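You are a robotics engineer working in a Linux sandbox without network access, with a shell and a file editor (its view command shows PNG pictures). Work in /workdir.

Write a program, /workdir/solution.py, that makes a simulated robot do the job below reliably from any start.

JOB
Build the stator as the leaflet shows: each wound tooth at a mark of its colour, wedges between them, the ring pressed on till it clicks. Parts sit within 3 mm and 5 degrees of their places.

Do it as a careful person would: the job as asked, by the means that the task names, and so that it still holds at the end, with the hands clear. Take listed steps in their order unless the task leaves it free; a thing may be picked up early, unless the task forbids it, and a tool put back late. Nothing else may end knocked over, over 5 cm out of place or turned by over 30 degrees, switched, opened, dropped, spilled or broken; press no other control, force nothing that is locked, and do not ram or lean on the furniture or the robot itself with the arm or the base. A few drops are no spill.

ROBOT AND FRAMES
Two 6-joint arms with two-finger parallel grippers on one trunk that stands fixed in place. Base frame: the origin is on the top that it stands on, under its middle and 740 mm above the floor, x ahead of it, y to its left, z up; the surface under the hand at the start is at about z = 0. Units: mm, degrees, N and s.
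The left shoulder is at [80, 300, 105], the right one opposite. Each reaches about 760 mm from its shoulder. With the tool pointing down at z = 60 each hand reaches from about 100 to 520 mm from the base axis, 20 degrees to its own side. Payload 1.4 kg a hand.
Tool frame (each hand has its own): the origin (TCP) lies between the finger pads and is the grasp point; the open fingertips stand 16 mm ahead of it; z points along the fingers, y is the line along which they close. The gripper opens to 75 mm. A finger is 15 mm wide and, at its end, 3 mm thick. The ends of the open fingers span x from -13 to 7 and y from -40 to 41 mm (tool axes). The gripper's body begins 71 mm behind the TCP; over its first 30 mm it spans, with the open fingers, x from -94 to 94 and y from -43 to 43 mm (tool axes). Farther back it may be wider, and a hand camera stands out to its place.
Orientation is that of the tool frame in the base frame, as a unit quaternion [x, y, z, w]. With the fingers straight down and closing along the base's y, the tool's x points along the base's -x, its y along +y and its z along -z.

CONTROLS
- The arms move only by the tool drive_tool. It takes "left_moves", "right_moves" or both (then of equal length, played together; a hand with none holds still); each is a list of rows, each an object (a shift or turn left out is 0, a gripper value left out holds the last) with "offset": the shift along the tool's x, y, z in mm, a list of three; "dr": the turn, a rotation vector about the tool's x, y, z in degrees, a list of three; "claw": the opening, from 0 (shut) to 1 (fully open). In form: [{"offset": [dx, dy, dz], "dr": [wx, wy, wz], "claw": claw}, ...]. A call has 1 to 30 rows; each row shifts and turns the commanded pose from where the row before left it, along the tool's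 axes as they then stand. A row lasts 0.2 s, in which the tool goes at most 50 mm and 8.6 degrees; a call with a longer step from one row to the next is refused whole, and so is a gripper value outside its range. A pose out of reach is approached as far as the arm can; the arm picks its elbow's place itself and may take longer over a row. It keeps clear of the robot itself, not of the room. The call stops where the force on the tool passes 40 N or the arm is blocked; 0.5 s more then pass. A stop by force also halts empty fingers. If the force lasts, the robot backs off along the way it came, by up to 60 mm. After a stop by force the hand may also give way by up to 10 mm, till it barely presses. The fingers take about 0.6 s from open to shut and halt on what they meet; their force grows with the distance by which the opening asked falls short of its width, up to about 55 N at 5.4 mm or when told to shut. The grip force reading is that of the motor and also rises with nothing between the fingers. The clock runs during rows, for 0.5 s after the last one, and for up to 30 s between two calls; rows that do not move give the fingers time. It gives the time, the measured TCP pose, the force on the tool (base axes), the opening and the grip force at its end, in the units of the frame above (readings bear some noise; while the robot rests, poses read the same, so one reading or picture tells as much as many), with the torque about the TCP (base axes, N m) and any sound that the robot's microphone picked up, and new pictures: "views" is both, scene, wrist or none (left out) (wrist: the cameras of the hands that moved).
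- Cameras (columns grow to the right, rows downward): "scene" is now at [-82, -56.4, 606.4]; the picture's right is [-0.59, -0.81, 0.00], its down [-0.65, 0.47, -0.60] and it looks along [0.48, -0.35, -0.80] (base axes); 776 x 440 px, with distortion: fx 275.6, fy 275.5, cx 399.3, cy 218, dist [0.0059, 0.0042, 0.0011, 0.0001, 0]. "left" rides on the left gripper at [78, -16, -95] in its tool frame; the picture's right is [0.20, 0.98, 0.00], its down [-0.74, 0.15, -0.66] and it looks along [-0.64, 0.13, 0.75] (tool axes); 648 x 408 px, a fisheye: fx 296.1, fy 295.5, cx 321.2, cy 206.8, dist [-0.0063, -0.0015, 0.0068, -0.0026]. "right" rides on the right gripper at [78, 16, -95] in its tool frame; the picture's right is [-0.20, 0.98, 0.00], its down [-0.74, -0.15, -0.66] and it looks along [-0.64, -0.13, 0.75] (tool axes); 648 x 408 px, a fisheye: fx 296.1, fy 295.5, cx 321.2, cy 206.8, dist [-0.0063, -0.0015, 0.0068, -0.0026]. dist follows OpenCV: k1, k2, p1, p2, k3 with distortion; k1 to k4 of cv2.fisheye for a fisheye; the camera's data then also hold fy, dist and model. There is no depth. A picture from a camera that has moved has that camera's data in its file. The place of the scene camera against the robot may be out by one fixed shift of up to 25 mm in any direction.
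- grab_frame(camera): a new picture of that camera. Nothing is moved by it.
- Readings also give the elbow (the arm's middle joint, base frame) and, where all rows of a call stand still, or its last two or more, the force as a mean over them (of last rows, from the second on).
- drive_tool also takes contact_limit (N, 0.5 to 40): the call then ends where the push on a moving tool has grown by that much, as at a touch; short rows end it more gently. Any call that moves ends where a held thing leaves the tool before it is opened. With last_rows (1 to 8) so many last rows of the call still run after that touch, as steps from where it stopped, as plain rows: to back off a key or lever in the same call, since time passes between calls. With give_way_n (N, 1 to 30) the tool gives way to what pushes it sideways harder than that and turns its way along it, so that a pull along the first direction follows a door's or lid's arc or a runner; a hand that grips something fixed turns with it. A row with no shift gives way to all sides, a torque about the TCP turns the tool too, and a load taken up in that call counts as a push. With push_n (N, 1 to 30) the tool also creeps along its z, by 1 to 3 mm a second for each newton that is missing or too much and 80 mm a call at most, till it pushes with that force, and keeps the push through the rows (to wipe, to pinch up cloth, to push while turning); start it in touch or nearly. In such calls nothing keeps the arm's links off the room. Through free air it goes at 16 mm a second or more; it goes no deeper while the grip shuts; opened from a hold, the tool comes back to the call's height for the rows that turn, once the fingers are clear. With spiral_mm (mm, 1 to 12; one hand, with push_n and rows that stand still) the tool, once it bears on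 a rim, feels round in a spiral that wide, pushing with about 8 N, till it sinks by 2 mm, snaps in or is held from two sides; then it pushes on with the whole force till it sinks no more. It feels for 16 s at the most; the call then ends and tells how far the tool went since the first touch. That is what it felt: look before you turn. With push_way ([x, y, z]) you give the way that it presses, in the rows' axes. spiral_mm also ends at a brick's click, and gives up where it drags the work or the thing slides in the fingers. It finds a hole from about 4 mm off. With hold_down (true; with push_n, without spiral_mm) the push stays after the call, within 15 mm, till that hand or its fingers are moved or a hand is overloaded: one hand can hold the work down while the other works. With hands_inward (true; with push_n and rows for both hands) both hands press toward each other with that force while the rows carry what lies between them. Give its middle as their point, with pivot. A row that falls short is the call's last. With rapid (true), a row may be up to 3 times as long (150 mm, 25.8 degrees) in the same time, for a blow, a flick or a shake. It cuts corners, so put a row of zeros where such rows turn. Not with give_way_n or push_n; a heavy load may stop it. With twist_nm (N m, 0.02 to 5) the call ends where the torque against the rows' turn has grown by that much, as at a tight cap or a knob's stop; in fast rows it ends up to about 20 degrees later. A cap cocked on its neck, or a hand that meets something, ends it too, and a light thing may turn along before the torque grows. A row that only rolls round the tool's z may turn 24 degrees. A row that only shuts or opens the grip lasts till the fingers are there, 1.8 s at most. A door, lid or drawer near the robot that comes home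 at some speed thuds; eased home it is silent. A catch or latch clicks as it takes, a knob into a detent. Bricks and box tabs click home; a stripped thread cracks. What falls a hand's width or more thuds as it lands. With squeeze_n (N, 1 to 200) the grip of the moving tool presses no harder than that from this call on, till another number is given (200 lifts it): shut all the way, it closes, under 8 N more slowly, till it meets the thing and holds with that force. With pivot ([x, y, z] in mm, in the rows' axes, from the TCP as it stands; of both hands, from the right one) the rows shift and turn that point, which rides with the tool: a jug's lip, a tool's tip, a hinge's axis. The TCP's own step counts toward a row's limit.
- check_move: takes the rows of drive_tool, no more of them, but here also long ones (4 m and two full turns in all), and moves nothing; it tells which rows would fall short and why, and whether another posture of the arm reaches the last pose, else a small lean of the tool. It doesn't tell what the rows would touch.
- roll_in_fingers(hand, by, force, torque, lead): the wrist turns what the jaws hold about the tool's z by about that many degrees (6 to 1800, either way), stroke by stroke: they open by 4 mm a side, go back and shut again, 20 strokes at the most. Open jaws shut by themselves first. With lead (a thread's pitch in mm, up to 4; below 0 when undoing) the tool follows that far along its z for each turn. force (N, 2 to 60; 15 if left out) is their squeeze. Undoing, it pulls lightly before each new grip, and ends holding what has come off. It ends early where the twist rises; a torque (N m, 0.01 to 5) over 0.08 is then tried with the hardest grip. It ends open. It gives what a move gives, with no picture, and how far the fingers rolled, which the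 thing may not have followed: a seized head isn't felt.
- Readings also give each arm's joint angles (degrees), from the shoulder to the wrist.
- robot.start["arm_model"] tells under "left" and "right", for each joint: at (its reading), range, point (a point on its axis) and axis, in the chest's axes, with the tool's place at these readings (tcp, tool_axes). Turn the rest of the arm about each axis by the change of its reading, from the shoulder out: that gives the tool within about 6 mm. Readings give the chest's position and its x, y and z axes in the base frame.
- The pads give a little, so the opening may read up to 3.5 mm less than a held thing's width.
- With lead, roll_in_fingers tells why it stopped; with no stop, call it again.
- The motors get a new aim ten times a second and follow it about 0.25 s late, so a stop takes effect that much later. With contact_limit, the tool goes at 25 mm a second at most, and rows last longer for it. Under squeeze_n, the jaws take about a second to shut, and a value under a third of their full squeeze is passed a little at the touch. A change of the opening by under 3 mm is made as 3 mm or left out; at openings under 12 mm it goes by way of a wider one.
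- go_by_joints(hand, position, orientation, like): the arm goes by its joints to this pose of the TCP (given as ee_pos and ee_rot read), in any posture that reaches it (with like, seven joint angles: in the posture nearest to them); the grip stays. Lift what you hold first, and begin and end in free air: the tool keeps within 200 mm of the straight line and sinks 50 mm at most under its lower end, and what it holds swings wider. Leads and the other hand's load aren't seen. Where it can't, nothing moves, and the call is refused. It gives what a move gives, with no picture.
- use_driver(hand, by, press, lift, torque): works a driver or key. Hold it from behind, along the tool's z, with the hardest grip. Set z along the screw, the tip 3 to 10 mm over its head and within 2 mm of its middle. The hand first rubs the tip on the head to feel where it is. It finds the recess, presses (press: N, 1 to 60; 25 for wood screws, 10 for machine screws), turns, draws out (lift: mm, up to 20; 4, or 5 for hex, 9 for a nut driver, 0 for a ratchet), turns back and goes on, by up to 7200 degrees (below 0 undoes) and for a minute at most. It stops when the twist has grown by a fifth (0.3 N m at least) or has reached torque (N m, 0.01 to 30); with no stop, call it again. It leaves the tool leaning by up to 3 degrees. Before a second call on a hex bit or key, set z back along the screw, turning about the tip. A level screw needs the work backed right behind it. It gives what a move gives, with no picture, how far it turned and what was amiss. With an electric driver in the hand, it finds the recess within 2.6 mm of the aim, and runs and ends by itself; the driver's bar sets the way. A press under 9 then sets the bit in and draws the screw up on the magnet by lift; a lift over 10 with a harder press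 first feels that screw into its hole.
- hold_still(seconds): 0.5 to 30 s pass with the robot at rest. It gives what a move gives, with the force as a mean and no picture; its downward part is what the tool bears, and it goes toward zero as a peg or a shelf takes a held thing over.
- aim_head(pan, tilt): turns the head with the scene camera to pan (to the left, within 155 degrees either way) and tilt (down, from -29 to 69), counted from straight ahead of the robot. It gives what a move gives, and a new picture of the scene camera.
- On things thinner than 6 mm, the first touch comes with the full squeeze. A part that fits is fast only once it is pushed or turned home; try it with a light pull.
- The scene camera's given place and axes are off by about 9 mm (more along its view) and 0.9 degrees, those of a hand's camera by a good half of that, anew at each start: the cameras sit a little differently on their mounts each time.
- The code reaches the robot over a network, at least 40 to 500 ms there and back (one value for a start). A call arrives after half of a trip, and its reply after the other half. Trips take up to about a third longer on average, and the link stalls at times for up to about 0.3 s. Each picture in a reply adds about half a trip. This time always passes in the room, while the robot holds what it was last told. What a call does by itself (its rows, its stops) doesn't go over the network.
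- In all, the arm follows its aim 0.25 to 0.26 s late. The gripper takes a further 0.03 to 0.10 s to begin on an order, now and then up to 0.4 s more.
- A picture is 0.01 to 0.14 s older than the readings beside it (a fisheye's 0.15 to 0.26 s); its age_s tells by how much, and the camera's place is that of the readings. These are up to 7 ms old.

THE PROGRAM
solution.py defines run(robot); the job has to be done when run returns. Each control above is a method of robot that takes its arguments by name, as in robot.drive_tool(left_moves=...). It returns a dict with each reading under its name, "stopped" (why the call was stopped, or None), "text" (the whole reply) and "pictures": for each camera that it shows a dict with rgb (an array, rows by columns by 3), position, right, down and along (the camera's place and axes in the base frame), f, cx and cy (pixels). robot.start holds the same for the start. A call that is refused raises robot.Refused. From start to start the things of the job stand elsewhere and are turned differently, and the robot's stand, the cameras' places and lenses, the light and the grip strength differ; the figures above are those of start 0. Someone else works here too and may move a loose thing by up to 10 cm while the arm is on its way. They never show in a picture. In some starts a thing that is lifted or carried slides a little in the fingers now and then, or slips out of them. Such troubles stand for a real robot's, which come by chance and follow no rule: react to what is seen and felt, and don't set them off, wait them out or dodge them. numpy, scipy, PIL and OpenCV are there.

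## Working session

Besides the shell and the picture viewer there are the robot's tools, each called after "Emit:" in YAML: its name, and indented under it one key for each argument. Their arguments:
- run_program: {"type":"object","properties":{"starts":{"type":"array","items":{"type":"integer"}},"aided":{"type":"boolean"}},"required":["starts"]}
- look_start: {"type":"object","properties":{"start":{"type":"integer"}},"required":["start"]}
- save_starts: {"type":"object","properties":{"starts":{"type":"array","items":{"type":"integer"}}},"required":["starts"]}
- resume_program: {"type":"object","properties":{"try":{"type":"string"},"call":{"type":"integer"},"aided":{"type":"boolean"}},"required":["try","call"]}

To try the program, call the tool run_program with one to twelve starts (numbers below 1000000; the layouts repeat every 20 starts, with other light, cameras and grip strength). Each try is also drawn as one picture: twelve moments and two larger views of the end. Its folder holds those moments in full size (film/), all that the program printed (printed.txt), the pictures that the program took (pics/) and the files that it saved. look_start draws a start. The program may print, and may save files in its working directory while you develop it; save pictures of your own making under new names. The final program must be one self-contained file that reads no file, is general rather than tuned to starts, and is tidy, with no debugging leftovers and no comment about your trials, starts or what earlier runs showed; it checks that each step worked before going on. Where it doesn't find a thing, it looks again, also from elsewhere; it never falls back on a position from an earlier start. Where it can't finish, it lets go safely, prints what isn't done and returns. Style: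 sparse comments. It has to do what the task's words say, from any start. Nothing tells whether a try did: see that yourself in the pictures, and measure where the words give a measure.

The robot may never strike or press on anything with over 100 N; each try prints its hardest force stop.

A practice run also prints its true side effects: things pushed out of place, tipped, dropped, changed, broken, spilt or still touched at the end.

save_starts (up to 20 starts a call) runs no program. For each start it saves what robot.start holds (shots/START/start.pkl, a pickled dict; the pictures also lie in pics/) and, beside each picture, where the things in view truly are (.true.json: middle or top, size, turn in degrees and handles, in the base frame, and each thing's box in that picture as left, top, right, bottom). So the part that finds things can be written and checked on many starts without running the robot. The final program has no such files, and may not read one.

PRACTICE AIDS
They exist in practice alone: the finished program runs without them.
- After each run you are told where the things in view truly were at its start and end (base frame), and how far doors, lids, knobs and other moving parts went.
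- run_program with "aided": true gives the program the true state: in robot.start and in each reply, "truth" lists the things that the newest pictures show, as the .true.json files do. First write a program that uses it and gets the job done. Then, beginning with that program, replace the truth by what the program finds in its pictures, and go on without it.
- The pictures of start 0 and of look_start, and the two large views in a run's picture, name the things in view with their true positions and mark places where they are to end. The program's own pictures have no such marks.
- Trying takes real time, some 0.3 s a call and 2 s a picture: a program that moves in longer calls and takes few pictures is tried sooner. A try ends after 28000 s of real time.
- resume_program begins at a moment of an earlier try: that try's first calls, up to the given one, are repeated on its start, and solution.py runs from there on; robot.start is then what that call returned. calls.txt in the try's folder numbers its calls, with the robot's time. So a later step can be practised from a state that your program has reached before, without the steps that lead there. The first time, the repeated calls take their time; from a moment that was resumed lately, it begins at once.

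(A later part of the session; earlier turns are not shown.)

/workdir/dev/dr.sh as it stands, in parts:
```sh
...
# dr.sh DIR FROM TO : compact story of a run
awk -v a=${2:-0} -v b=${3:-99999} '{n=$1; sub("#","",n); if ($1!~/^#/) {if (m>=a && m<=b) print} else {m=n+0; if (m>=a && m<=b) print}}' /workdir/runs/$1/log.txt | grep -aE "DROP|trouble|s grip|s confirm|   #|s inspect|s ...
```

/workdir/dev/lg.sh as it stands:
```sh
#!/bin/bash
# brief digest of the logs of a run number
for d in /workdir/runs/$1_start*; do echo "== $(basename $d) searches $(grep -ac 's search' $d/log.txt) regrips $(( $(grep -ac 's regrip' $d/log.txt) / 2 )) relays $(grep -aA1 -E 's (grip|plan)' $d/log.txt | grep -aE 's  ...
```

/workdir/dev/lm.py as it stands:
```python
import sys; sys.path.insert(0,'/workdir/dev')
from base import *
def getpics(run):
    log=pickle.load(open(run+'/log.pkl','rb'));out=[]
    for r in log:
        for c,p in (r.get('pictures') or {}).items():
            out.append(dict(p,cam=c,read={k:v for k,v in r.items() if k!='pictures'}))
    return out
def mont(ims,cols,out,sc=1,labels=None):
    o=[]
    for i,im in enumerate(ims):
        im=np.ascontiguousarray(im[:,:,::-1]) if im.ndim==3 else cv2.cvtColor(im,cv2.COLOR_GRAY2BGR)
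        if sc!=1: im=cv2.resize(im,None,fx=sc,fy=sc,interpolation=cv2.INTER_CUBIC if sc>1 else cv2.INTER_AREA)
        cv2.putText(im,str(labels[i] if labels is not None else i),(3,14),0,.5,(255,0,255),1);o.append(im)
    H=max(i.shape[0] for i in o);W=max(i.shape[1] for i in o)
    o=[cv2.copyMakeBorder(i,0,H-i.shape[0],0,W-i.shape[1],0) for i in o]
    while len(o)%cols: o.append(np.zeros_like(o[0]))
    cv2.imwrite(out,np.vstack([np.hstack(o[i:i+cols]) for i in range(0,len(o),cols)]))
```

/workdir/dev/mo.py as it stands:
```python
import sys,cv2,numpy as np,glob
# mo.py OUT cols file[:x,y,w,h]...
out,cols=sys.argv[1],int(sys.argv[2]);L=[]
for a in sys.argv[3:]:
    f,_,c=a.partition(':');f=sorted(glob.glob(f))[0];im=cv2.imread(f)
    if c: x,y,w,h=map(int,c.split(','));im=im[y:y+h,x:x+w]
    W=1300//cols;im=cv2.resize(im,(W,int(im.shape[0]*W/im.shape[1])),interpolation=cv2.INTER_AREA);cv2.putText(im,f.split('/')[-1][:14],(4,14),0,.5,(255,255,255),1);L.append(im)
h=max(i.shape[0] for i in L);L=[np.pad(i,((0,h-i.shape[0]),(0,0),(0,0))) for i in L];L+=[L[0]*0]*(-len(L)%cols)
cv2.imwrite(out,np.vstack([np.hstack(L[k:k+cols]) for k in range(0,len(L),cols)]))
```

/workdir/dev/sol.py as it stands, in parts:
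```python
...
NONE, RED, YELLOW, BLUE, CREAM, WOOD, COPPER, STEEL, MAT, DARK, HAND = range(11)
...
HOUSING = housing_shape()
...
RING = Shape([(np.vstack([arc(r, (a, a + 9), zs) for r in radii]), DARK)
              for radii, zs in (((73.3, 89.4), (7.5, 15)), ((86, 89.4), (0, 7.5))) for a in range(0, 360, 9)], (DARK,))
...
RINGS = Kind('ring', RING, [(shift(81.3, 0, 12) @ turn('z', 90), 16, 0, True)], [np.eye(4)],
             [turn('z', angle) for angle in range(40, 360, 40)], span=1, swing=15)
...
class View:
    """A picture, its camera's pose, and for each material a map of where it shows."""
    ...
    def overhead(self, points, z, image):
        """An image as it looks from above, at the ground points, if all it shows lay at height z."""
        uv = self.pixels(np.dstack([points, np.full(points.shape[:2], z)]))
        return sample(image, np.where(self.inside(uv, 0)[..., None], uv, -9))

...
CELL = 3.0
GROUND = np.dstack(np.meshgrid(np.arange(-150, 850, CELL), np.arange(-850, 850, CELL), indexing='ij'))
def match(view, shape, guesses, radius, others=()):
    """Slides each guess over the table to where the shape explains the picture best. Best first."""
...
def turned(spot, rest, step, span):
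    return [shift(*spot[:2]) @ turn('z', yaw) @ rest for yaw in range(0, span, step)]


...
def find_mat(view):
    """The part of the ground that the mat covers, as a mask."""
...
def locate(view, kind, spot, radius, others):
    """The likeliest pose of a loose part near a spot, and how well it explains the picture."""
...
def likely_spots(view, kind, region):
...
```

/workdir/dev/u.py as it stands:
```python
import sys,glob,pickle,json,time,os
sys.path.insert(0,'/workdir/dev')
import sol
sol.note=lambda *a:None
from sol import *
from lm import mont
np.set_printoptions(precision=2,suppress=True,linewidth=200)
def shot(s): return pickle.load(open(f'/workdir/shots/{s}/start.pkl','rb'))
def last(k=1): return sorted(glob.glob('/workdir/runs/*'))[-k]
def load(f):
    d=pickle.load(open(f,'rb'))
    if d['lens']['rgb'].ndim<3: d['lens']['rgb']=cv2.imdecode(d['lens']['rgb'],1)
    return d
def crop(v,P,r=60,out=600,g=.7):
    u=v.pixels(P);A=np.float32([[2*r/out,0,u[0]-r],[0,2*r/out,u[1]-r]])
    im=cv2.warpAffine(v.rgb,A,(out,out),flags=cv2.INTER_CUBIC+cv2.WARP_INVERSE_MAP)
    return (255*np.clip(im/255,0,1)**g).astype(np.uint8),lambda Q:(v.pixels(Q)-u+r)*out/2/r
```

Emit:
run_program:
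  starts: [140,143,169,170,176,171,173,164,161,162,165,178]
  aided: true

```text
start 140: the program ran to its end; ended at 637 s after 512 calls; force stops 0; side effects: none; picture: runs/050_start140/film.png
truly, at the start (base frame, mm): red wound tooth middle [407.0, -120.0, 34.0], turned 8.0 degrees; yellow wound tooth middle [345.0, 137.0, 34.0], turned 0.0 degrees; blue wound tooth middle [396.0, -17.0, 34.0], turned 3.0 degrees; red wound tooth middle [147.0, -78.0, 34.0], turned -19.0 degrees; yellow wound tooth middle [262.0, 113.0, 34.0], turned 30.0 degrees; blue wound tooth middle [353.0, 74.0, 34.0], turned 29.0 degrees; red wound tooth middle [174.0, -144.0, 34.0], turned -12.0 degrees; yellow wound tooth middle [217.0, 1.0, 34.0], turned 4.0 degrees; blue wound tooth middle [219.0, -54.0, 34.0], turned -2.0 degrees; cream spacer wedge middle [153.0, -437.0, 45.0], turned -123.0 degrees; cream spacer wedge middle [125.0, -481.0, 45.0], turned -123.0 degrees; cream spacer wedge middle [215.0, -415.0, 45.0], turned -123.0 degrees; cream spacer wedge middle [187.0, -458.0, 45.0], turned -123.0 degrees; cream spacer wedge middle [159.0, -502.0, 45.0], turned -123.0 degrees; cream spacer wedge middle [249.0, -436.0, 45.0], turned -123.0 degrees; cream spacer wedge middle [221.0, -480.0, 45.0], turned -123.0 degrees
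truly, at the end (base frame, mm): red wound tooth middle [384.0, -209.0, 42.0], turned 60.0 degrees; yellow wound tooth middle [345.0, -202.0, 42.0], turned 100.0 degrees; blue wound tooth middle [410.0, -240.0, 42.0], turned 20.0 degrees; red wound tooth middle [296.0, -260.0, 42.0], turned 180.0 degrees; yellow wound tooth middle [310.0, -298.0, 42.0], turned -139.0 degrees; blue wound tooth middle [310.0, -223.0, 42.0], turned 139.0 degrees; red wound tooth middle [384.0, -311.0, 42.0], turned -60.0 degrees; yellow wound tooth middle [410.0, -281.0, 42.0], turned -19.0 degrees; blue wound tooth middle [345.0, -317.0, 42.0], turned -100.0 degrees; cream spacer wedge middle [365.0, -203.0, 47.0], turned 80.0 degrees; cream spacer wedge middle [326.0, -211.0, 47.0], turned 119.0 degrees; cream spacer wedge middle [413.0, -261.0, 47.0], turned 2.0 degrees; cream spacer wedge middle [301.0, -280.0, 47.0], turned -160.0 degrees; cream spacer wedge middle [398.0, -297.0, 47.0], turned -40.0 degrees; cream spacer wedge middle [365.0, -316.0, 47.0], turned -80.0 degrees; cream spacer wedge middle [326.0, -310.0, 47.0], turned -120.0 degrees

start 143: the program ran to its end; ended at 715 s after 689 calls; force stops 0; side effects: none; picture: runs/050_start143/film.png
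truly, at the start (base frame, mm): red wound tooth middle [433.0, -125.0, 34.0], turned -168.0 degrees; yellow wound tooth middle [121.0, -13.0, 34.0], turned 17.0 degrees; blue wound tooth middle [416.0, 13.0, 34.0], turned -14.0 degrees; red wound tooth middle [240.0, 9.0, 34.0], turned -6.0 degrees; yellow wound tooth middle [353.0, 112.0, 34.0], turned -21.0 degrees; blue wound tooth middle [280.0, 125.0, 34.0], turned 18.0 degrees; red wound tooth middle [125.0, -195.0, 34.0], turned 156.0 degrees; yellow wound tooth middle [254.0, -91.0, 34.0], turned -97.0 degrees; blue wound tooth middle [240.0, -163.0, 34.0], turned 35.0 degrees; cream spacer wedge middle [133.0, -447.0, 45.0], turned -62.0 degrees; cream spacer wedge middle [158.0, -493.0, 45.0], turned -62.0 degrees; cream spacer wedge middle [182.0, -539.0, 45.0], turned -62.0 degrees; cream spacer wedge middle [169.0, -428.0, 45.0], turned -62.0 degrees; cream spacer wedge middle [193.0, -474.0, 45.0], turned -62.0 degrees; cream spacer wedge middle [218.0, -520.0, 45.0], turned -62.0 degrees; cream spacer wedge middle [204.0, -410.0, 45.0], turned -62.0 degrees
truly, at the end (base frame, mm): red wound tooth middle [297.0, -260.0, 42.0], turned 180.0 degrees; yellow wound tooth middle [310.0, -297.0, 42.0], turned -141.0 degrees; blue wound tooth middle [345.0, -317.0, 42.0], turned -100.0 degrees; red wound tooth middle [384.0, -311.0, 42.0], turned -61.0 degrees; yellow wound tooth middle [345.0, -202.0, 42.0], turned 100.0 degrees; blue wound tooth middle [410.0, -240.0, 42.0], turned 20.0 degrees; red wound tooth middle [384.0, -209.0, 42.0], turned 60.0 degrees; yellow wound tooth middle [410.0, -281.0, 42.0], turned -19.0 degrees; blue wound tooth middle [310.0, -222.0, 42.0], turned 140.0 degrees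; cream spacer wedge middle [365.0, -202.0, 47.0], turned 80.0 degrees; cream spacer wedge middle [301.0, -280.0, 47.0], turned -160.0 degrees; cream spacer wedge middle [399.0, -298.0, 47.0], turned -41.0 degrees; cream spacer wedge middle [326.0, -210.0, 47.0], turned 120.0 degrees; cream spacer wedge middle [326.0, -310.0, 47.0], turned -121.0 degrees; cream spacer wedge middle [412.0, -260.0, 47.0], turned -1.0 degrees; cream spacer wedge middle [302.0, -240.0, 47.0], turned 160.0 degrees

start 169: the program ran to its end; ended at 1107 s after 1351 calls; force stops 0; side effects: none; picture: runs/050_start169/film.png
truly, at the start (base frame, mm): red wound tooth middle [464.0, 248.0, 34.0], turned -18.0 degrees; yellow wound tooth middle [166.0, 438.0, 34.0], turned 47.0 degrees; blue wound tooth middle [410.0, 405.0, 34.0], turned 13.0 degrees; yellow wound tooth middle [329.0, 519.0, 34.0], turned 8.0 degrees; blue wound tooth middle [450.0, 487.0, 34.0], turned -9.0 degrees; red wound tooth middle [261.0, 314.0, 34.0], turned -23.0 degrees; yellow wound tooth middle [293.0, 417.0, 34.0], turned -68.0 degrees; blue wound tooth middle [447.0, 345.0, 34.0], turned 12.0 degrees; cream spacer wedge middle [189.0, -37.0, 45.0], turned -116.0 degrees; cream spacer wedge middle [167.0, -84.0, 45.0], turned -116.0 degrees; cream spacer wedge middle [144.0, -131.0, 45.0], turned -116.0 degrees; cream spacer wedge middle [225.0, -54.0, 45.0], turned -116.0 degrees; cream spacer wedge middle [203.0, -101.0, 45.0], turned -116.0 degrees; cream spacer wedge middle [181.0, -148.0, 45.0], turned -116.0 degrees; cream spacer wedge middle [261.0, -72.0, 45.0], turned -116.0 degrees; cream spacer wedge middle [239.0, -119.0, 45.0], turned -116.0 degrees
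truly, at the end (base frame, mm): red wound tooth middle [385.0, 191.0, 42.0], turned 60.0 degrees; yellow wound tooth middle [346.0, 198.0, 42.0], turned 102.0 degrees; blue wound tooth middle [410.0, 160.0, 42.0], turned 20.0 degrees; red wound tooth middle [384.0, 89.0, 42.0], turned -60.0 degrees; yellow wound tooth middle [310.0, 102.0, 42.0], turned -141.0 degrees; blue wound tooth middle [309.0, 177.0, 42.0], turned 136.0 degrees; red wound tooth middle [296.0, 139.0, 42.0], turned 178.0 degrees; yellow wound tooth middle [410.0, 120.0, 42.0], turned -20.0 degrees; blue wound tooth middle [345.0, 83.0, 42.0], turned -100.0 degrees; cream spacer wedge middle [301.0, 159.0, 47.0], turned 157.0 degrees; cream spacer wedge middle [412.0, 140.0, 47.0], turned 0.0 degrees; cream spacer wedge middle [398.0, 104.0, 47.0], turned -40.0 degrees; cream spacer wedge middle [301.0, 120.0, 47.0], turned -161.0 degrees; cream spacer wedge middle [366.0, 197.0, 47.0], turned 80.0 degrees; cream spacer wedge middle [365.0, 82.0, 47.0], turned -80.0 degrees; cream spacer wedge middle [326.0, 90.0, 47.0], turned -121.0 degrees

start 170: the program ran to its end; ended at 707 s after 559 calls; force stops 0; side effects: none; picture: runs/050_start170/film.png
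truly, at the start (base frame, mm): red wound tooth middle [436.0, 280.0, 34.0], turned -4.0 degrees; yellow wound tooth middle [153.0, 446.0, 34.0], turned 22.0 degrees; blue wound tooth middle [462.0, 358.0, 34.0], turned 35.0 degrees; red wound tooth middle [161.0, 310.0, 34.0], turned -105.0 degrees; yellow wound tooth middle [320.0, 512.0, 34.0], turned -49.0 degrees; blue wound tooth middle [464.0, 510.0, 34.0], turned -13.0 degrees; red wound tooth middle [293.0, 254.0, 34.0], turned -4.0 degrees; yellow wound tooth middle [277.0, 436.0, 34.0], turned -29.0 degrees; blue wound tooth middle [378.0, 379.0, 34.0], turned 115.0 degrees; cream spacer wedge middle [104.0, 14.0, 45.0], turned -86.0 degrees; cream spacer wedge middle [107.0, -38.0, 45.0], turned -86.0 degrees; cream spacer wedge middle [111.0, -90.0, 45.0], turned -86.0 degrees; cream spacer wedge middle [144.0, 17.0, 45.0], turned -86.0 degrees; cream spacer wedge middle [147.0, -35.0, 45.0], turned -86.0 degrees; cream spacer wedge middle [151.0, -87.0, 45.0], turned -86.0 degrees; cream spacer wedge middle [183.0, 20.0, 45.0], turned -86.0 degrees
truly, at the end (base frame, mm): red wound tooth middle [384.0, 89.0, 42.0], turned -59.0 degrees; yellow wound tooth middle [345.0, 197.0, 42.0], turned 101.0 degrees; blue wound tooth middle [410.0, 160.0, 42.0], turned 20.0 degrees; red wound tooth middle [384.0, 191.0, 42.0], turned 61.0 degrees; yellow wound tooth middle [310.0, 102.0, 42.0], turned -140.0 degrees; blue wound tooth middle [344.0, 82.0, 42.0], turned -100.0 degrees; red wound tooth middle [296.0, 140.0, 42.0], turned -180.0 degrees; yellow wound tooth middle [410.0, 119.0, 42.0], turned -20.0 degrees; blue wound tooth middle [310.0, 178.0, 42.0], turned 141.0 degrees; cream spacer wedge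 middle [366.0, 198.0, 47.0], turned 83.0 degrees; cream spacer wedge middle [302.0, 159.0, 47.0], turned 161.0 degrees; cream spacer wedge middle [400.0, 177.0, 47.0], turned 40.0 degrees; cream spacer wedge middle [327.0, 189.0, 47.0], turned 121.0 degrees; cream spacer wedge middle [326.0, 91.0, 47.0], turned -119.0 degrees; cream spacer wedge middle [412.0, 140.0, 47.0], turned 0.0 degrees; cream spacer wedge middle [301.0, 121.0, 47.0], turned -160.0 degrees

start 176: the program ran to its end; ended at 695 s after 633 calls; force stops 0; side effects: none; picture: runs/050_start176/film.png
truly, at the start (base frame, mm): red wound tooth middle [284.0, 59.0, 34.0], turned 25.0 degrees; yellow wound tooth middle [160.0, 271.0, 34.0], turned -31.0 degrees; blue wound tooth middle [494.0, 158.0, 34.0], turned 5.0 degrees; red wound tooth middle [155.0, 114.0, 34.0], turned 37.0 degrees; yellow wound tooth middle [294.0, 274.0, 34.0], turned -7.0 degrees; blue wound tooth middle [476.0, 298.0, 34.0], turned -14.0 degrees; red wound tooth middle [265.0, 177.0, 34.0], turned -175.0 degrees; yellow wound tooth middle [462.0, 225.0, 34.0], turned -15.0 degrees; blue wound tooth middle [385.0, 138.0, 34.0], turned 12.0 degrees; cream spacer wedge middle [160.0, -189.0, 45.0], turned -61.0 degrees; cream spacer wedge middle [186.0, -234.0, 45.0], turned -61.0 degrees; cream spacer wedge middle [211.0, -280.0, 45.0], turned -61.0 degrees; cream spacer wedge middle [195.0, -169.0, 45.0], turned -61.0 degrees; cream spacer wedge middle [221.0, -215.0, 45.0], turned -61.0 degrees; cream spacer wedge middle [246.0, -260.0, 45.0], turned -61.0 degrees; cream spacer wedge middle [230.0, -150.0, 45.0], turned -61.0 degrees
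truly, at the end (base frame, mm): red wound tooth middle [384.0, -111.0, 42.0], turned -60.0 degrees; yellow wound tooth middle [310.0, -98.0, 42.0], turned -140.0 degrees; blue wound tooth middle [410.0, -39.0, 42.0], turned 20.0 degrees; red wound tooth middle [384.0, -9.0, 42.0], turned 58.0 degrees; yellow wound tooth middle [410.0, -80.0, 42.0], turned -20.0 degrees; blue wound tooth middle [345.0, -118.0, 42.0], turned -101.0 degrees; red wound tooth middle [297.0, -60.0, 42.0], turned 180.0 degrees; yellow wound tooth middle [345.0, -3.0, 42.0], turned 100.0 degrees; blue wound tooth middle [310.0, -22.0, 42.0], turned 140.0 degrees; cream spacer wedge middle [301.0, -40.0, 47.0], turned 160.0 degrees; cream spacer wedge middle [400.0, -98.0, 47.0], turned -41.0 degrees; cream spacer wedge middle [365.0, -115.0, 47.0], turned -80.0 degrees; cream spacer wedge middle [327.0, -109.0, 47.0], turned -120.0 degrees; cream spacer wedge middle [326.0, -10.0, 47.0], turned 120.0 degrees; cream spacer wedge middle [301.0, -80.0, 47.0], turned -160.0 degrees; cream spacer wedge middle [365.0, -2.0, 47.0], turned 80.0 degrees

start 171: the program ran to its end; ended at 1092 s after 844 calls; force stops 0; side effects: none; picture: runs/050_start171/film.png
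truly, at the start (base frame, mm): red wound tooth middle [323.0, 163.0, 34.0], turned -33.0 degrees; yellow wound tooth middle [225.0, 395.0, 34.0], turned 19.0 degrees; blue wound tooth middle [419.0, 315.0, 34.0], turned 4.0 degrees; red wound tooth middle [164.0, 283.0, 34.0], turned 5.0 degrees; yellow wound tooth middle [281.0, 328.0, 34.0], turned -13.0 degrees; blue wound tooth middle [402.0, 433.0, 34.0], turned -11.0 degrees; red wound tooth middle [222.0, 205.0, 34.0], turned 26.0 degrees; yellow wound tooth middle [409.0, 250.0, 34.0], turned -140.0 degrees; blue wound tooth middle [403.0, 156.0, 34.0], turned 13.0 degrees; cream spacer wedge middle [146.0, -76.0, 45.0], turned -54.0 degrees; cream spacer wedge middle [176.0, -118.0, 45.0], turned -54.0 degrees; cream spacer wedge middle [207.0, -160.0, 45.0], turned -54.0 degrees; cream spacer wedge middle [178.0, -53.0, 45.0], turned -54.0 degrees; cream spacer wedge middle [208.0, -95.0, 45.0], turned -54.0 degrees; cream spacer wedge middle [239.0, -137.0, 45.0], turned -54.0 degrees; cream spacer wedge middle [210.0, -29.0, 45.0], turned -54.0 degrees
truly, at the end (base frame, mm): red wound tooth middle [384.0, 91.0, 42.0], turned 60.0 degrees; yellow wound tooth middle [344.0, 98.0, 42.0], turned 100.0 degrees; blue wound tooth middle [345.0, -18.0, 42.0], turned -100.0 degrees; red wound tooth middle [297.0, 40.0, 42.0], turned 180.0 degrees; yellow wound tooth middle [410.0, 19.0, 42.0], turned -17.0 degrees; blue wound tooth middle [310.0, 78.0, 42.0], turned 140.0 degrees; red wound tooth middle [384.0, -11.0, 42.0], turned -59.0 degrees; yellow wound tooth middle [310.0, 2.0, 42.0], turned -140.0 degrees; blue wound tooth middle [410.0, 61.0, 42.0], turned 17.0 degrees; cream spacer wedge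 middle [326.0, 90.0, 47.0], turned 120.0 degrees; cream spacer wedge middle [365.0, 97.0, 47.0], turned 80.0 degrees; cream spacer wedge middle [365.0, -17.0, 47.0], turned -80.0 degrees; cream spacer wedge middle [300.0, 20.0, 47.0], turned -161.0 degrees; cream spacer wedge middle [399.0, 2.0, 47.0], turned -39.0 degrees; cream spacer wedge middle [326.0, -10.0, 47.0], turned -120.0 degrees; cream spacer wedge middle [412.0, 41.0, 47.0], turned 0.0 degrees

start 173: the program ran to its end; ended at 826 s after 538 calls; force stops 0; side effects: none; picture: runs/050_start173/film.png
truly, at the start (base frame, mm): red wound tooth middle [422.0, 185.0, 34.0], turned 1.0 degrees; yellow wound tooth middle [171.0, 310.0, 34.0], turned -21.0 degrees; blue wound tooth middle [421.0, 299.0, 34.0], turned -5.0 degrees; red wound tooth middle [246.0, 335.0, 34.0], turned 6.0 degrees; yellow wound tooth middle [341.0, 367.0, 34.0], turned -3.0 degrees; blue wound tooth middle [430.0, 401.0, 34.0], turned -5.0 degrees; red wound tooth middle [265.0, 241.0, 34.0], turned 145.0 degrees; yellow wound tooth middle [196.0, 218.0, 34.0], turned -16.0 degrees; blue wound tooth middle [365.0, 197.0, 34.0], turned 91.0 degrees; cream spacer wedge middle [187.0, -12.0, 45.0], turned -129.0 degrees; cream spacer wedge middle [154.0, -52.0, 45.0], turned -129.0 degrees; cream spacer wedge middle [121.0, -92.0, 45.0], turned -129.0 degrees; cream spacer wedge middle [218.0, -37.0, 45.0], turned -129.0 degrees; cream spacer wedge middle [185.0, -77.0, 45.0], turned -129.0 degrees; cream spacer wedge middle [152.0, -118.0, 45.0], turned -129.0 degrees; cream spacer wedge middle [249.0, -62.0, 45.0], turned -129.0 degrees
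truly, at the end (base frame, mm): red wound tooth middle [296.0, 40.0, 42.0], turned -180.0 degrees; yellow wound tooth middle [410.0, 20.0, 42.0], turned -20.0 degrees; blue wound tooth middle [345.0, -18.0, 42.0], turned -99.0 degrees; red wound tooth middle [384.0, -11.0, 42.0], turned -59.0 degrees; yellow wound tooth middle [310.0, 2.0, 42.0], turned -140.0 degrees; blue wound tooth middle [310.0, 78.0, 42.0], turned 140.0 degrees; red wound tooth middle [384.0, 91.0, 42.0], turned 58.0 degrees; yellow wound tooth middle [345.0, 98.0, 42.0], turned 100.0 degrees; blue wound tooth middle [411.0, 60.0, 42.0], turned 20.0 degrees; cream spacer wedge middle [302.0, 60.0, 47.0], turned 160.0 degrees; cream spacer wedge middle [365.0, 99.0, 47.0], turned 80.0 degrees; cream spacer wedge middle [399.0, 2.0, 47.0], turned -39.0 degrees; cream spacer wedge middle [301.0, 20.0, 47.0], turned -160.0 degrees; cream spacer wedge middle [327.0, 89.0, 47.0], turned 120.0 degrees; cream spacer wedge middle [411.0, 40.0, 47.0], turned 0.0 degrees; cream spacer wedge middle [399.0, 76.0, 47.0], turned 38.0 degrees

start 164: the program ran to its end; ended at 764 s after 793 calls; force stops 0; side effects: none; picture: runs/050_start164/film.png
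truly, at the start (base frame, mm): red wound tooth middle [391.0, 170.0, 34.0], turned 7.0 degrees; yellow wound tooth middle [170.0, 321.0, 34.0], turned 15.0 degrees; blue wound tooth middle [395.0, 327.0, 34.0], turned -13.0 degrees; red wound tooth middle [272.0, 309.0, 34.0], turned -9.0 degrees; yellow wound tooth middle [272.0, 420.0, 34.0], turned -20.0 degrees; blue wound tooth middle [459.0, 367.0, 34.0], turned -114.0 degrees; red wound tooth middle [228.0, 215.0, 34.0], turned 174.0 degrees; yellow wound tooth middle [418.0, 231.0, 34.0], turned 9.0 degrees; blue wound tooth middle [317.0, 191.0, 34.0], turned -23.0 degrees; cream spacer wedge middle [185.0, -152.0, 45.0], turned -81.0 degrees; cream spacer wedge middle [193.0, -204.0, 45.0], turned -81.0 degrees; cream spacer wedge middle [201.0, -255.0, 45.0], turned -81.0 degrees; cream spacer wedge middle [224.0, -146.0, 45.0], turned -81.0 degrees; cream spacer wedge middle [232.0, -198.0, 45.0], turned -81.0 degrees; cream spacer wedge middle [240.0, -249.0, 45.0], turned -81.0 degrees; cream spacer wedge middle [264.0, -140.0, 45.0], turned -81.0 degrees
truly, at the end (base frame, mm): red wound tooth middle [385.0, -11.0, 42.0], turned -60.0 degrees; yellow wound tooth middle [345.0, 98.0, 42.0], turned 100.0 degrees; blue wound tooth middle [310.0, 78.0, 42.0], turned 141.0 degrees; red wound tooth middle [384.0, 91.0, 42.0], turned 59.0 degrees; yellow wound tooth middle [410.0, 20.0, 42.0], turned -19.0 degrees; blue wound tooth middle [345.0, -17.0, 42.0], turned -100.0 degrees; red wound tooth middle [297.0, 40.0, 42.0], turned -178.0 degrees; yellow wound tooth middle [310.0, 2.0, 42.0], turned -139.0 degrees; blue wound tooth middle [411.0, 60.0, 42.0], turned 20.0 degrees; cream spacer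 wedge middle [398.0, 77.0, 47.0], turned 39.0 degrees; cream spacer wedge middle [398.0, 4.0, 47.0], turned -40.0 degrees; cream spacer wedge middle [301.0, 21.0, 47.0], turned -158.0 degrees; cream spacer wedge middle [365.0, 97.0, 47.0], turned 80.0 degrees; cream spacer wedge middle [326.0, -10.0, 47.0], turned -120.0 degrees; cream spacer wedge middle [301.0, 60.0, 47.0], turned 161.0 degrees; cream spacer wedge middle [412.0, 40.0, 47.0], turned 0.0 degrees

start 161: the program ran to its end; ended at 914 s after 723 calls; force stops 0; side effects: none; picture: runs/050_start161/film.png
truly, at the start (base frame, mm): red wound tooth middle [414.0, 222.0, 34.0], turned 6.0 degrees; yellow wound tooth middle [170.0, 260.0, 34.0], turned -17.0 degrees; blue wound tooth middle [426.0, 302.0, 34.0], turned -77.0 degrees; red wound tooth middle [250.0, 330.0, 34.0], turned -7.0 degrees; yellow wound tooth middle [214.0, 399.0, 34.0], turned 91.0 degrees; blue wound tooth middle [304.0, 424.0, 34.0], turned 15.0 degrees; red wound tooth middle [225.0, 148.0, 34.0], turned -35.0 degrees; yellow wound tooth middle [331.0, 306.0, 34.0], turned 4.0 degrees; blue wound tooth middle [309.0, 246.0, 34.0], turned -16.0 degrees; cream spacer wedge middle [210.0, -119.0, 45.0], turned -84.0 degrees; cream spacer wedge middle [215.0, -171.0, 45.0], turned -84.0 degrees; cream spacer wedge middle [220.0, -223.0, 45.0], turned -84.0 degrees; cream spacer wedge middle [250.0, -115.0, 45.0], turned -84.0 degrees; cream spacer wedge middle [255.0, -167.0, 45.0], turned -84.0 degrees; cream spacer wedge middle [260.0, -219.0, 45.0], turned -84.0 degrees; cream spacer wedge middle [289.0, -111.0, 45.0], turned -84.0 degrees
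truly, at the end (base frame, mm): red wound tooth middle [384.0, -11.0, 42.0], turned -60.0 degrees; yellow wound tooth middle [410.0, 19.0, 42.0], turned -20.0 degrees; blue wound tooth middle [345.0, -18.0, 42.0], turned -99.0 degrees; red wound tooth middle [384.0, 90.0, 42.0], turned 60.0 degrees; yellow wound tooth middle [345.0, 98.0, 42.0], turned 100.0 degrees; blue wound tooth middle [310.0, 78.0, 42.0], turned 141.0 degrees; red wound tooth middle [296.0, 41.0, 42.0], turned -176.0 degrees; yellow wound tooth middle [311.0, 3.0, 42.0], turned -140.0 degrees; blue wound tooth middle [410.0, 61.0, 42.0], turned 20.0 degrees; cream spacer wedge middle [327.0, 90.0, 47.0], turned 120.0 degrees; cream spacer wedge middle [414.0, 41.0, 47.0], turned -1.0 degrees; cream spacer wedge middle [326.0, -10.0, 47.0], turned -121.0 degrees; cream spacer wedge middle [365.0, 97.0, 47.0], turned 80.0 degrees; cream spacer wedge middle [302.0, 22.0, 47.0], turned -156.0 degrees; cream spacer wedge middle [300.0, 61.0, 47.0], turned 161.0 degrees; cream spacer wedge middle [400.0, 77.0, 47.0], turned 40.0 degrees

start 162: the program ran to its end; ended at 916 s after 645 calls; force stops 0; side effects: none; picture: runs/050_start162/film.png
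truly, at the start (base frame, mm): red wound tooth middle [419.0, 370.0, 34.0], turned -128.0 degrees; yellow wound tooth middle [140.0, 524.0, 34.0], turned 11.0 degrees; blue wound tooth middle [458.0, 461.0, 34.0], turned 26.0 degrees; red wound tooth middle [122.0, 427.0, 34.0], turned -16.0 degrees; yellow wound tooth middle [267.0, 571.0, 34.0], turned 6.0 degrees; blue wound tooth middle [364.0, 638.0, 34.0], turned 7.0 degrees; red wound tooth middle [196.0, 341.0, 34.0], turned 36.0 degrees; yellow wound tooth middle [237.0, 428.0, 34.0], turned -11.0 degrees; blue wound tooth middle [290.0, 344.0, 34.0], turned -34.0 degrees; cream spacer wedge middle [142.0, 100.0, 45.0], turned -87.0 degrees; cream spacer wedge middle [144.0, 48.0, 45.0], turned -87.0 degrees; cream spacer wedge middle [147.0, -4.0, 45.0], turned -87.0 degrees; cream spacer wedge middle [182.0, 102.0, 45.0], turned -87.0 degrees; cream spacer wedge middle [184.0, 50.0, 45.0], turned -87.0 degrees; cream spacer wedge middle [187.0, -2.0, 45.0], turned -87.0 degrees; cream spacer wedge middle [222.0, 104.0, 45.0], turned -87.0 degrees
truly, at the end (base frame, mm): red wound tooth middle [385.0, 189.0, 42.0], turned -60.0 degrees; yellow wound tooth middle [310.0, 202.0, 42.0], turned -140.0 degrees; blue wound tooth middle [310.0, 278.0, 42.0], turned 140.0 degrees; red wound tooth middle [297.0, 240.0, 42.0], turned -180.0 degrees; yellow wound tooth middle [344.0, 298.0, 42.0], turned 99.0 degrees; blue wound tooth middle [410.0, 260.0, 42.0], turned 20.0 degrees; red wound tooth middle [385.0, 290.0, 42.0], turned 62.0 degrees; yellow wound tooth middle [410.0, 220.0, 42.0], turned -20.0 degrees; blue wound tooth middle [345.0, 183.0, 42.0], turned -100.0 degrees; cream spacer wedge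 middle [364.0, 291.0, 47.0], turned 81.0 degrees; cream spacer wedge middle [326.0, 290.0, 47.0], turned 120.0 degrees; cream spacer wedge middle [400.0, 203.0, 47.0], turned -40.0 degrees; cream spacer wedge middle [301.0, 260.0, 47.0], turned 160.0 degrees; cream spacer wedge middle [327.0, 191.0, 47.0], turned -120.0 degrees; cream spacer wedge middle [400.0, 278.0, 47.0], turned 41.0 degrees; cream spacer wedge middle [300.0, 220.0, 47.0], turned -160.0 degrees

start 165: the program ran to its end; ended at 1783 s after 1106 calls; force stops 0; side effects: none; picture: runs/050_start165/film.png
truly, at the start (base frame, mm): red wound tooth middle [410.0, -19.0, 34.0], turned 72.0 degrees; yellow wound tooth middle [91.0, 18.0, 34.0], turned 36.0 degrees; blue wound tooth middle [360.0, 28.0, 34.0], turned 14.0 degrees; red wound tooth middle [125.0, -112.0, 34.0], turned 68.0 degrees; yellow wound tooth middle [179.0, 55.0, 34.0], turned 34.0 degrees; blue wound tooth middle [177.0, 134.0, 34.0], turned 46.0 degrees; red wound tooth middle [231.0, -108.0, 34.0], turned 64.0 degrees; yellow wound tooth middle [250.0, 31.0, 34.0], turned -136.0 degrees; blue wound tooth middle [303.0, -177.0, 34.0], turned 56.0 degrees; cream spacer wedge middle [364.0, -463.0, 45.0], turned -11.0 degrees; cream spacer wedge middle [415.0, -473.0, 45.0], turned -11.0 degrees; cream spacer wedge middle [466.0, -483.0, 45.0], turned -11.0 degrees; cream spacer wedge middle [372.0, -424.0, 45.0], turned -11.0 degrees; cream spacer wedge middle [423.0, -434.0, 45.0], turned -11.0 degrees; cream spacer wedge middle [474.0, -444.0, 45.0], turned -11.0 degrees; cream spacer wedge middle [380.0, -384.0, 45.0], turned -11.0 degrees
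truly, at the end (base frame, mm): red wound tooth middle [491.0, -160.0, 42.0], turned -15.0 degrees; yellow wound tooth middle [430.0, -203.0, 42.0], turned -96.0 degrees; blue wound tooth middle [377.0, -150.0, 42.0], turned -175.0 degrees; red wound tooth middle [393.0, -186.0, 42.0], turned -135.0 degrees; yellow wound tooth middle [488.0, -120.0, 42.0], turned 26.0 degrees; blue wound tooth middle [468.0, -194.0, 42.0], turned -55.0 degrees; red wound tooth middle [419.0, -88.0, 42.0], turned 105.0 degrees; yellow wound tooth middle [386.0, -111.0, 42.0], turned 145.0 degrees; blue wound tooth middle [460.0, -92.0, 42.0], turned 65.0 degrees; cream spacer wedge middle [379.0, -130.0, 47.0], turned 165.0 degrees; cream spacer wedge middle [480.0, -178.0, 47.0], turned -35.0 degrees; cream spacer wedge middle [492.0, -140.0, 47.0], turned 5.0 degrees; cream spacer wedge middle [383.0, -169.0, 47.0], turned -155.0 degrees; cream spacer wedge middle [410.0, -196.0, 47.0], turned -115.0 degrees; cream spacer wedge middle [450.0, -201.0, 47.0], turned -75.0 degrees; cream spacer wedge middle [439.0, -87.0, 47.0], turned 85.0 degrees
Not done: 1 x ring to set, the ring to press home; no ring in sight.

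start 178: the program ran to its end; ended at 752 s after 628 calls; force stops 0; side effects: none; picture: runs/050_start178/film.png
truly, at the start (base frame, mm): red wound tooth middle [391.0, 89.0, 34.0], turned 73.0 degrees; yellow wound tooth middle [126.0, -103.0, 34.0], turned 73.0 degrees; blue wound tooth middle [344.0, 11.0, 34.0], turned 33.0 degrees; red wound tooth middle [162.0, -42.0, 34.0], turned 72.0 degrees; yellow wound tooth middle [130.0, 24.0, 34.0], turned 35.0 degrees; blue wound tooth middle [151.0, 105.0, 34.0], turned 141.0 degrees; red wound tooth middle [235.0, -123.0, 34.0], turned 42.0 degrees; yellow wound tooth middle [209.0, 12.0, 34.0], turned 65.0 degrees; blue wound tooth middle [280.0, -16.0, 34.0], turned 49.0 degrees; cream spacer wedge middle [347.0, -355.0, 45.0], turned -73.0 degrees; cream spacer wedge middle [363.0, -404.0, 45.0], turned -73.0 degrees; cream spacer wedge middle [378.0, -454.0, 45.0], turned -73.0 degrees; cream spacer wedge middle [386.0, -343.0, 45.0], turned -73.0 degrees; cream spacer wedge middle [401.0, -392.0, 45.0], turned -73.0 degrees; cream spacer wedge middle [417.0, -442.0, 45.0], turned -73.0 degrees; cream spacer wedge middle [424.0, -331.0, 45.0], turned -73.0 degrees
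truly, at the end (base frame, mm): red wound tooth middle [394.0, -186.0, 42.0], turned -135.0 degrees; yellow wound tooth middle [387.0, -111.0, 42.0], turned 148.0 degrees; blue wound tooth middle [460.0, -92.0, 42.0], turned 65.0 degrees; red wound tooth middle [420.0, -88.0, 42.0], turned 107.0 degrees; yellow wound tooth middle [429.0, -204.0, 42.0], turned -95.0 degrees; blue wound tooth middle [377.0, -150.0, 42.0], turned -175.0 degrees; red wound tooth middle [491.0, -160.0, 42.0], turned -15.0 degrees; yellow wound tooth middle [488.0, -120.0, 42.0], turned 24.0 degrees; blue wound tooth middle [468.0, -193.0, 42.0], turned -55.0 degrees; cream spacer wedge middle [384.0, -169.0, 47.0], turned -155.0 degrees; cream spacer wedge middle [476.0, -104.0, 47.0], turned 45.0 degrees; cream spacer wedge middle [492.0, -140.0, 47.0], turned 4.0 degrees; cream spacer wedge middle [440.0, -88.0, 47.0], turned 86.0 degrees; cream spacer wedge middle [402.0, -97.0, 47.0], turned 127.0 degrees; cream spacer wedge middle [450.0, -200.0, 47.0], turned -75.0 degrees; cream spacer wedge middle [379.0, -129.0, 47.0], turned 168.0 degrees
```

```bash
cd /workdir; bash dev/lg.sh 050 200 8 | grep -av "#2[0-9] \(right\|left\)" | sed -E 's/ hand out of reach, approached as far as the arm can//'; grep -aE "s (survey|search)" runs/050_start165/log.txt | sed -E 's/ state.*//' | cut -c1-130 | head -8
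```

```text
== 050_start140 searches 0 regrips 3 relays 1 press 8
#512 s87 end filled [3, 3, 3, 9, 1] clicked True t 637  tooth min [-1.1 -0.7 0.0 -1.0 0.0] max [0.1 0.5 0.0 1.0 0.0] wedge min [-0.7 -0.9 0.0 -1.0 0.0] max [0.7 0.5 0.0 2.0 0.0]
== 050_start143 searches 0 regrips 1 relays 2 press 8
   #60 the right tool went since the first touch: [-0.5, -0.6, 0.2]
#689 s99 end filled [3, 3, 3, 9, 1] clicked True t 715  tooth min [-0.8 -0.8 0.0 -0.8 0.0] max [0.1 0.5 0.0 1.2 0.0] wedge min [-0.8 -0.7 0.0 -0.8 0.0] max [1.3 0.6 0.0 0.2 0.0]
== 050_start161 searches 0 regrips 9 relays 0 press 8
   #393 right: row 1 (row 1: joint 4 at its end (1 is at the shoulder); short by 8.0 mm and 1.0 degrees)
   #404 right: row 4 (row 4: joint 4 at its end (1 is at the shoulder); short by 6.0 mm and 0.0 degrees)
   #665 stopped in row 5 (right hand): the held thing left the tool; the commanded pose is now the measured one
#666 s95 trouble the ring has slipped out @[490.9 -203.0 112.4]
   #671 right: row 1 (row 1: joint 4 at its end (1 is at the shoulder); short by 9.0 mm and 2.0 degrees)
#723 s105 end filled [3, 3, 3, 9, 1] clicked True t 914  tooth min [-1.2 -0.8 0.0 0.2 0.0] max [0.2 1.0 0.0 4.2 0.0] wedge min [-1.4 -0.9 0.0 -0.8 0.0] max [1.6 1.1 0.0 4.2 0.0]
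== 050_start162 searches 1 regrips 2 relays 5 press 8
   #56 stopped in row 5 (left hand): the held thing left the tool; the commanded pose is now the measured one
#57 s7 trouble the red tooth has slipped out @[417.8 379.5 148.2]
   #179 stopped in row 5 (left hand): the held thing left the tool; the commanded pose is now the measured one
#180 s31 trouble the yellow tooth has slipped out @[260.7 575.1 148.1]
   #221 the left tool went since the first touch: [0.0, -0.4, -0.1]
   #263 heard: thud | stopped in row 9 (left hand): the held thing left the tool; the commanded pose is now the measured one
#264 s46 trouble the blue tooth has slipped out @[364.0 361.8 158.3]
   #327 the left tool went since the first touch: [-0.2, -0.5, 0.1]
== 050_start164 searches 0 regrips 5 relays 2 press 8
#793 s93 end filled [3, 3, 3, 9, 1] clicked True t 764  tooth min [-0.8 -0.4 0.0 -1.0 0.0] max [0.4 0.5 0.0 2.0 0.0] wedge min [-1.4 -0.6 0.0 -1.0 0.0] max [0.6 0.7 0.0 2.0 0.0]
== 050_start165 searches 240 regrips 7 relays 1 
#594 s101 trouble no ring in sight @[359.1 338.3 304.5]
#628 s118 trouble no ring in sight @[244.1 -510.0 297.6]
#662 s135 trouble no ring in sight @[358.3 342.2 305.6]
#696 s152 trouble no ring in sight @[244.5 -509.6 295.8]
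#730 s169 trouble no ring in sight @[358.3 340.7 307.8]
#764 s186 trouble no ring in sight @[239.8 -510.9 300.0]
#798 s203 trouble no ring in sight @[356.5 338.2 305.7]
#832 s220 trouble no ring in sight @[244.9 -507.4 294.7]
== 050_start169 searches 0 regrips 2 relays 2 press 8
   #1018 left: row 1 (row 1: joint 4 at its end (1 is at the shoulder); short by 4.0 mm and 1.0 degrees)
#1258 s96 trouble the wedge does not go in @[318.5 195.5 152.7]
#1351 s111 end filled [3, 3, 3, 9, 1] clicked True t 1106  tooth min [-1.0 -1.3 0.0 -4.0 0.0] max [0.5 1.1 0.0 2.0 0.0] wedge min [-1.4 -1.0 0.0 -3.0 0.0] max [1.3 0.5 0.0 -0.0 0.0]
== 050_start170 searches 0 regrips 3 relays 2 press 8
   #178 stopped in row 5 (left hand): the held thing left the tool; the commanded pose is now the measured one
#179 s29 trouble the blue tooth has slipped out @[457.9 361.3 149.3]
#559 s92 end filled [3, 3, 3, 9, 1] clicked True t 707  tooth min [-0.7 -0.4 0.0 0.2 0.0] max [0.2 0.5 0.0 1.2 180.0] wedge min [-1.2 -0.7 0.0 0.2 0.0] max [1.9 0.4 0.0 3.2 0.0]
== 050_start171 searches 0 regrips 7 relays 3 press 8
#844 s98 end filled [3, 3, 3, 9, 1] clicked True t 1091  tooth min [-0.9 -1.0 0.0 -3.1 0.0] max [0.2 0.8 0.0 2.9 180.0] wedge min [-0.3 -0.9 0.0 -1.1 0.0] max [1.0 0.9 0.0 0.9 0.0]
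== 050_start173 searches 0 regrips 4 relays 0 press 8
   #114 the left tool went since the first touch: [-1.5, 0.4, -18.6] | stopped in row 3 (left hand): it sank and bears again, or is held from two sides; the commanded pose is now the measured one
#538 s92 end filled [3, 3, 3, 9, 1] clicked True t 825  tooth min [-0.3 -0.3 0.0 -2.0 0.0] max [0.7 0.4 0.0 1.0 0.0] wedge min [-1.4 -0.8 0.0 -2.0 0.0] max [2.4 0.4 0.0 1.0 0.0]
== 050_start176 searches 0 regrips 2 relays 1 press 8
#633 s87 end filled [3, 3, 3, 9, 1] clicked True t 695  tooth min [-0.9 -0.5 0.0 -2.1 0.0] max [0.1 0.8 0.0 -0.1 0.0] wedge min [-1.5 -0.4 0.0 -1.1 0.0] max [1.5 0.2 0.0 -0.1 0.0]
== 050_start178 searches 0 regrips 5 relays 0 press 12
   #155 the right tool went since the first touch: [0.3, 0.2, -0.1]
   #412 stopped in row 2 (right hand): the held thing left the tool; the commanded pose is now the measured one
#628 s101 end filled [3, 3, 3, 9, 1] clicked True t 752  tooth min [-0.8 -0.5 0.0 -0.8 0.0] max [0.6 0.4 0.0 3.2 0.0] wedge min [-1.1 -0.7 0.0 -0.8 0.0] max [0.7 0.6 0.0 3.2 0.0]
#30 s1 57s survey red[235.5 -117.1] red[129.6 -119.6] red[408.0 -34.9] blu[306.0 -187.1] rack [419.4 -444.9]
#556 s85 708s survey  rack [405.4 -445.0]
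#558 s86 711s search  rack [405.4 -445.0]
#560 s87 714s search  rack [405.4 -445.0]
#562 s88 717s search  rack [405.4 -445.0]
#564 s89 720s search  rack [405.4 -445.0]
#567 s90 724s search  rack [405.4 -445.0]
#569 s91 727s search  rack [405.4 -445.0]
```

```bash
cd /workdir/runs/050_start165; ls | grep -E "^s0(01|85|8[6-9]|9[0-9])" | tr '\n' ' '; python ../../dev/mo.py /workdir/a.png 2 s001_survey.jpg s085_survey.jpg s086_search.jpg s087_search.jpg
```

```text
s001_survey.jpg s085_survey.jpg s086_search.jpg s087_search.jpg s088_search.jpg s089_search.jpg s090_search.jpg s091_search.jpg s092_search.jpg s093_search.jpg s094_search.jpg s095_search.jpg s096_search.jpg s097_search.jpg s098_search.jpg s099_search.jpg 
```

View /workdir/a.png

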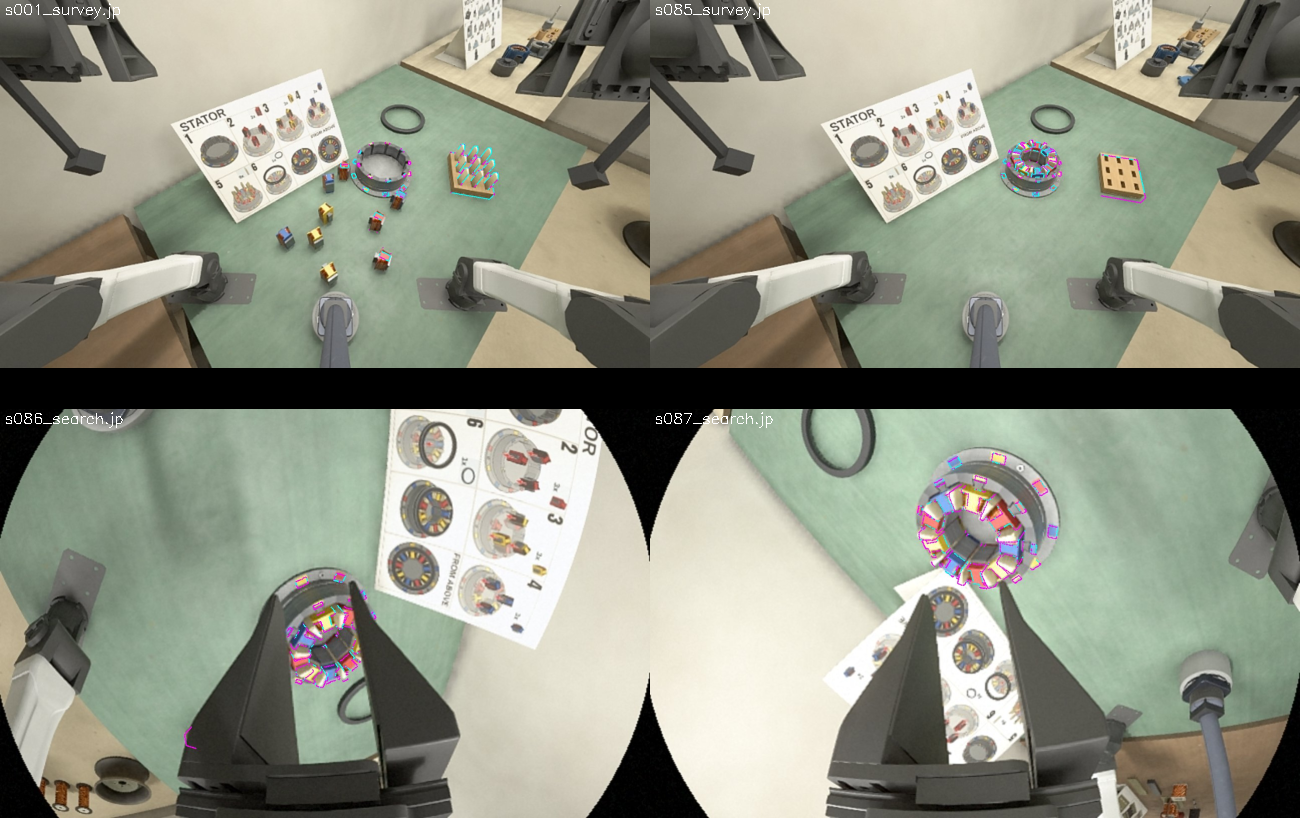

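```bash
cd /workdir/dev; export OMP_NUM_THREADS=1; cat > ringdet.py <<'EOF'
from u import *
def resp(view):
    distance = np.hypot(*np.meshgrid(*[np.arange(-36, 37) * CELL] * 2))
    def share(material, inner, outer):
        kernel = np.float32((distance > inner) & (distance < outer))
        return cv2.filter2D(view.overhead(GROUND, 10, view.maps[material]), -1, kernel / kernel.sum())
    return share(DARK, 75, 88),share(MAT, 40, 66)
if __name__=='__main__':
  for f in ('v001_survey','v085_survey','v087_search'):
    d=load(f'/workdir/runs/050_start165/{f}.pkl');v=View(d['lens'],d['camera'])
    a,b=resp(v);i=np.unravel_index((a*b).argmax(),a.shape)
    print(f,GROUND[i],a[i],b[i],find_mat(v)[i] if 'surv' in f else '')
    if f=='v085_survey':
        o=v.overhead(GROUND,10,v.rgb).astype(np.uint8);m=find_mat(v);o[m]=o[m]*.7+np.array([70,0,0]);D=v.overhead(GROUND,10,v.maps[DARK])
        cv2.imwrite('/workdir/a.png',np.hstack([o[::-1,::-1,::-1],np.dstack([D[::-1,::-1]*255]*3).astype(np.uint8)]))
EOF
python ringdet.py
```

```text
v001_survey [ 717. -280.] 0.8366323 0.9990126 True
v085_survey [ 714. -280.] 0.8312509 0.99935496 True
v087_search [ 720. -286.] 0.64918834 0.8355644 
```

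View /workdir/a.png

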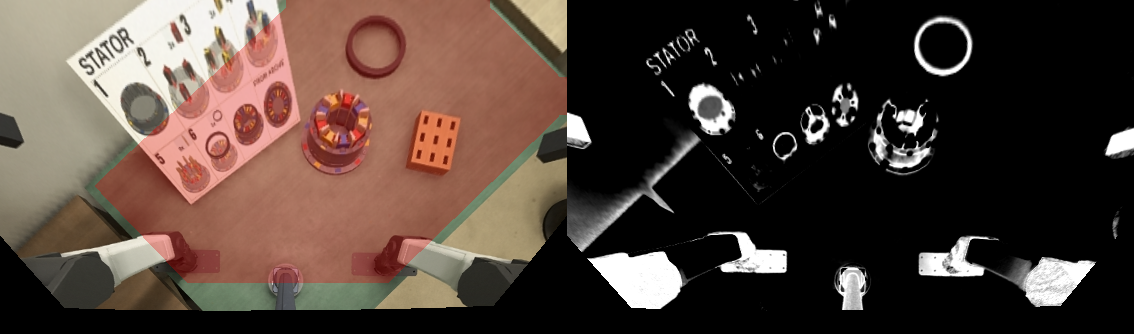

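```bash
cd /workdir/dev; export OMP_NUM_THREADS=1; cat > t.py <<'EOF'
from u import *
for f in ('050_start165/v001_survey','050_start165/v085_survey','050_start178/v001_survey','050_start140/v001_survey','050_start162/v001_survey'):
    d=load(f'/workdir/runs/{f}.pkl');v=View(d['lens'],d['camera'])
    sp=list(likely_spots(v,RINGS,find_mat(v)));print(sp)
    oth=[(HOUSING,d['housing'])]
    g=match(v,RING,turned(sp[0],np.eye(4),15,1),30,oth);print(g[0][0],g[0][1][:3,3],locate(v,RINGS,sp[0],30,oth)[0])
EOF
python t.py
```

```text
[array([ 717., -280.])]
0.07670683654694195 [ 717. -280.    0.] -1
[array([ 714., -280.])]
0.0791533390680949 [ 714. -280.    0.] -1
[array([ 687., -142.])]
0.36161079860868905 [ 687. -142.    0.] 0.37452871415261674
[array([ 570., -463.])]
0.3561240966061512 [ 570. -463.    0.] 0.36600506961701174
[array([441., -34.])]
0.44671788852286276 [441. -34.   0.] 0.4927995728877939
```

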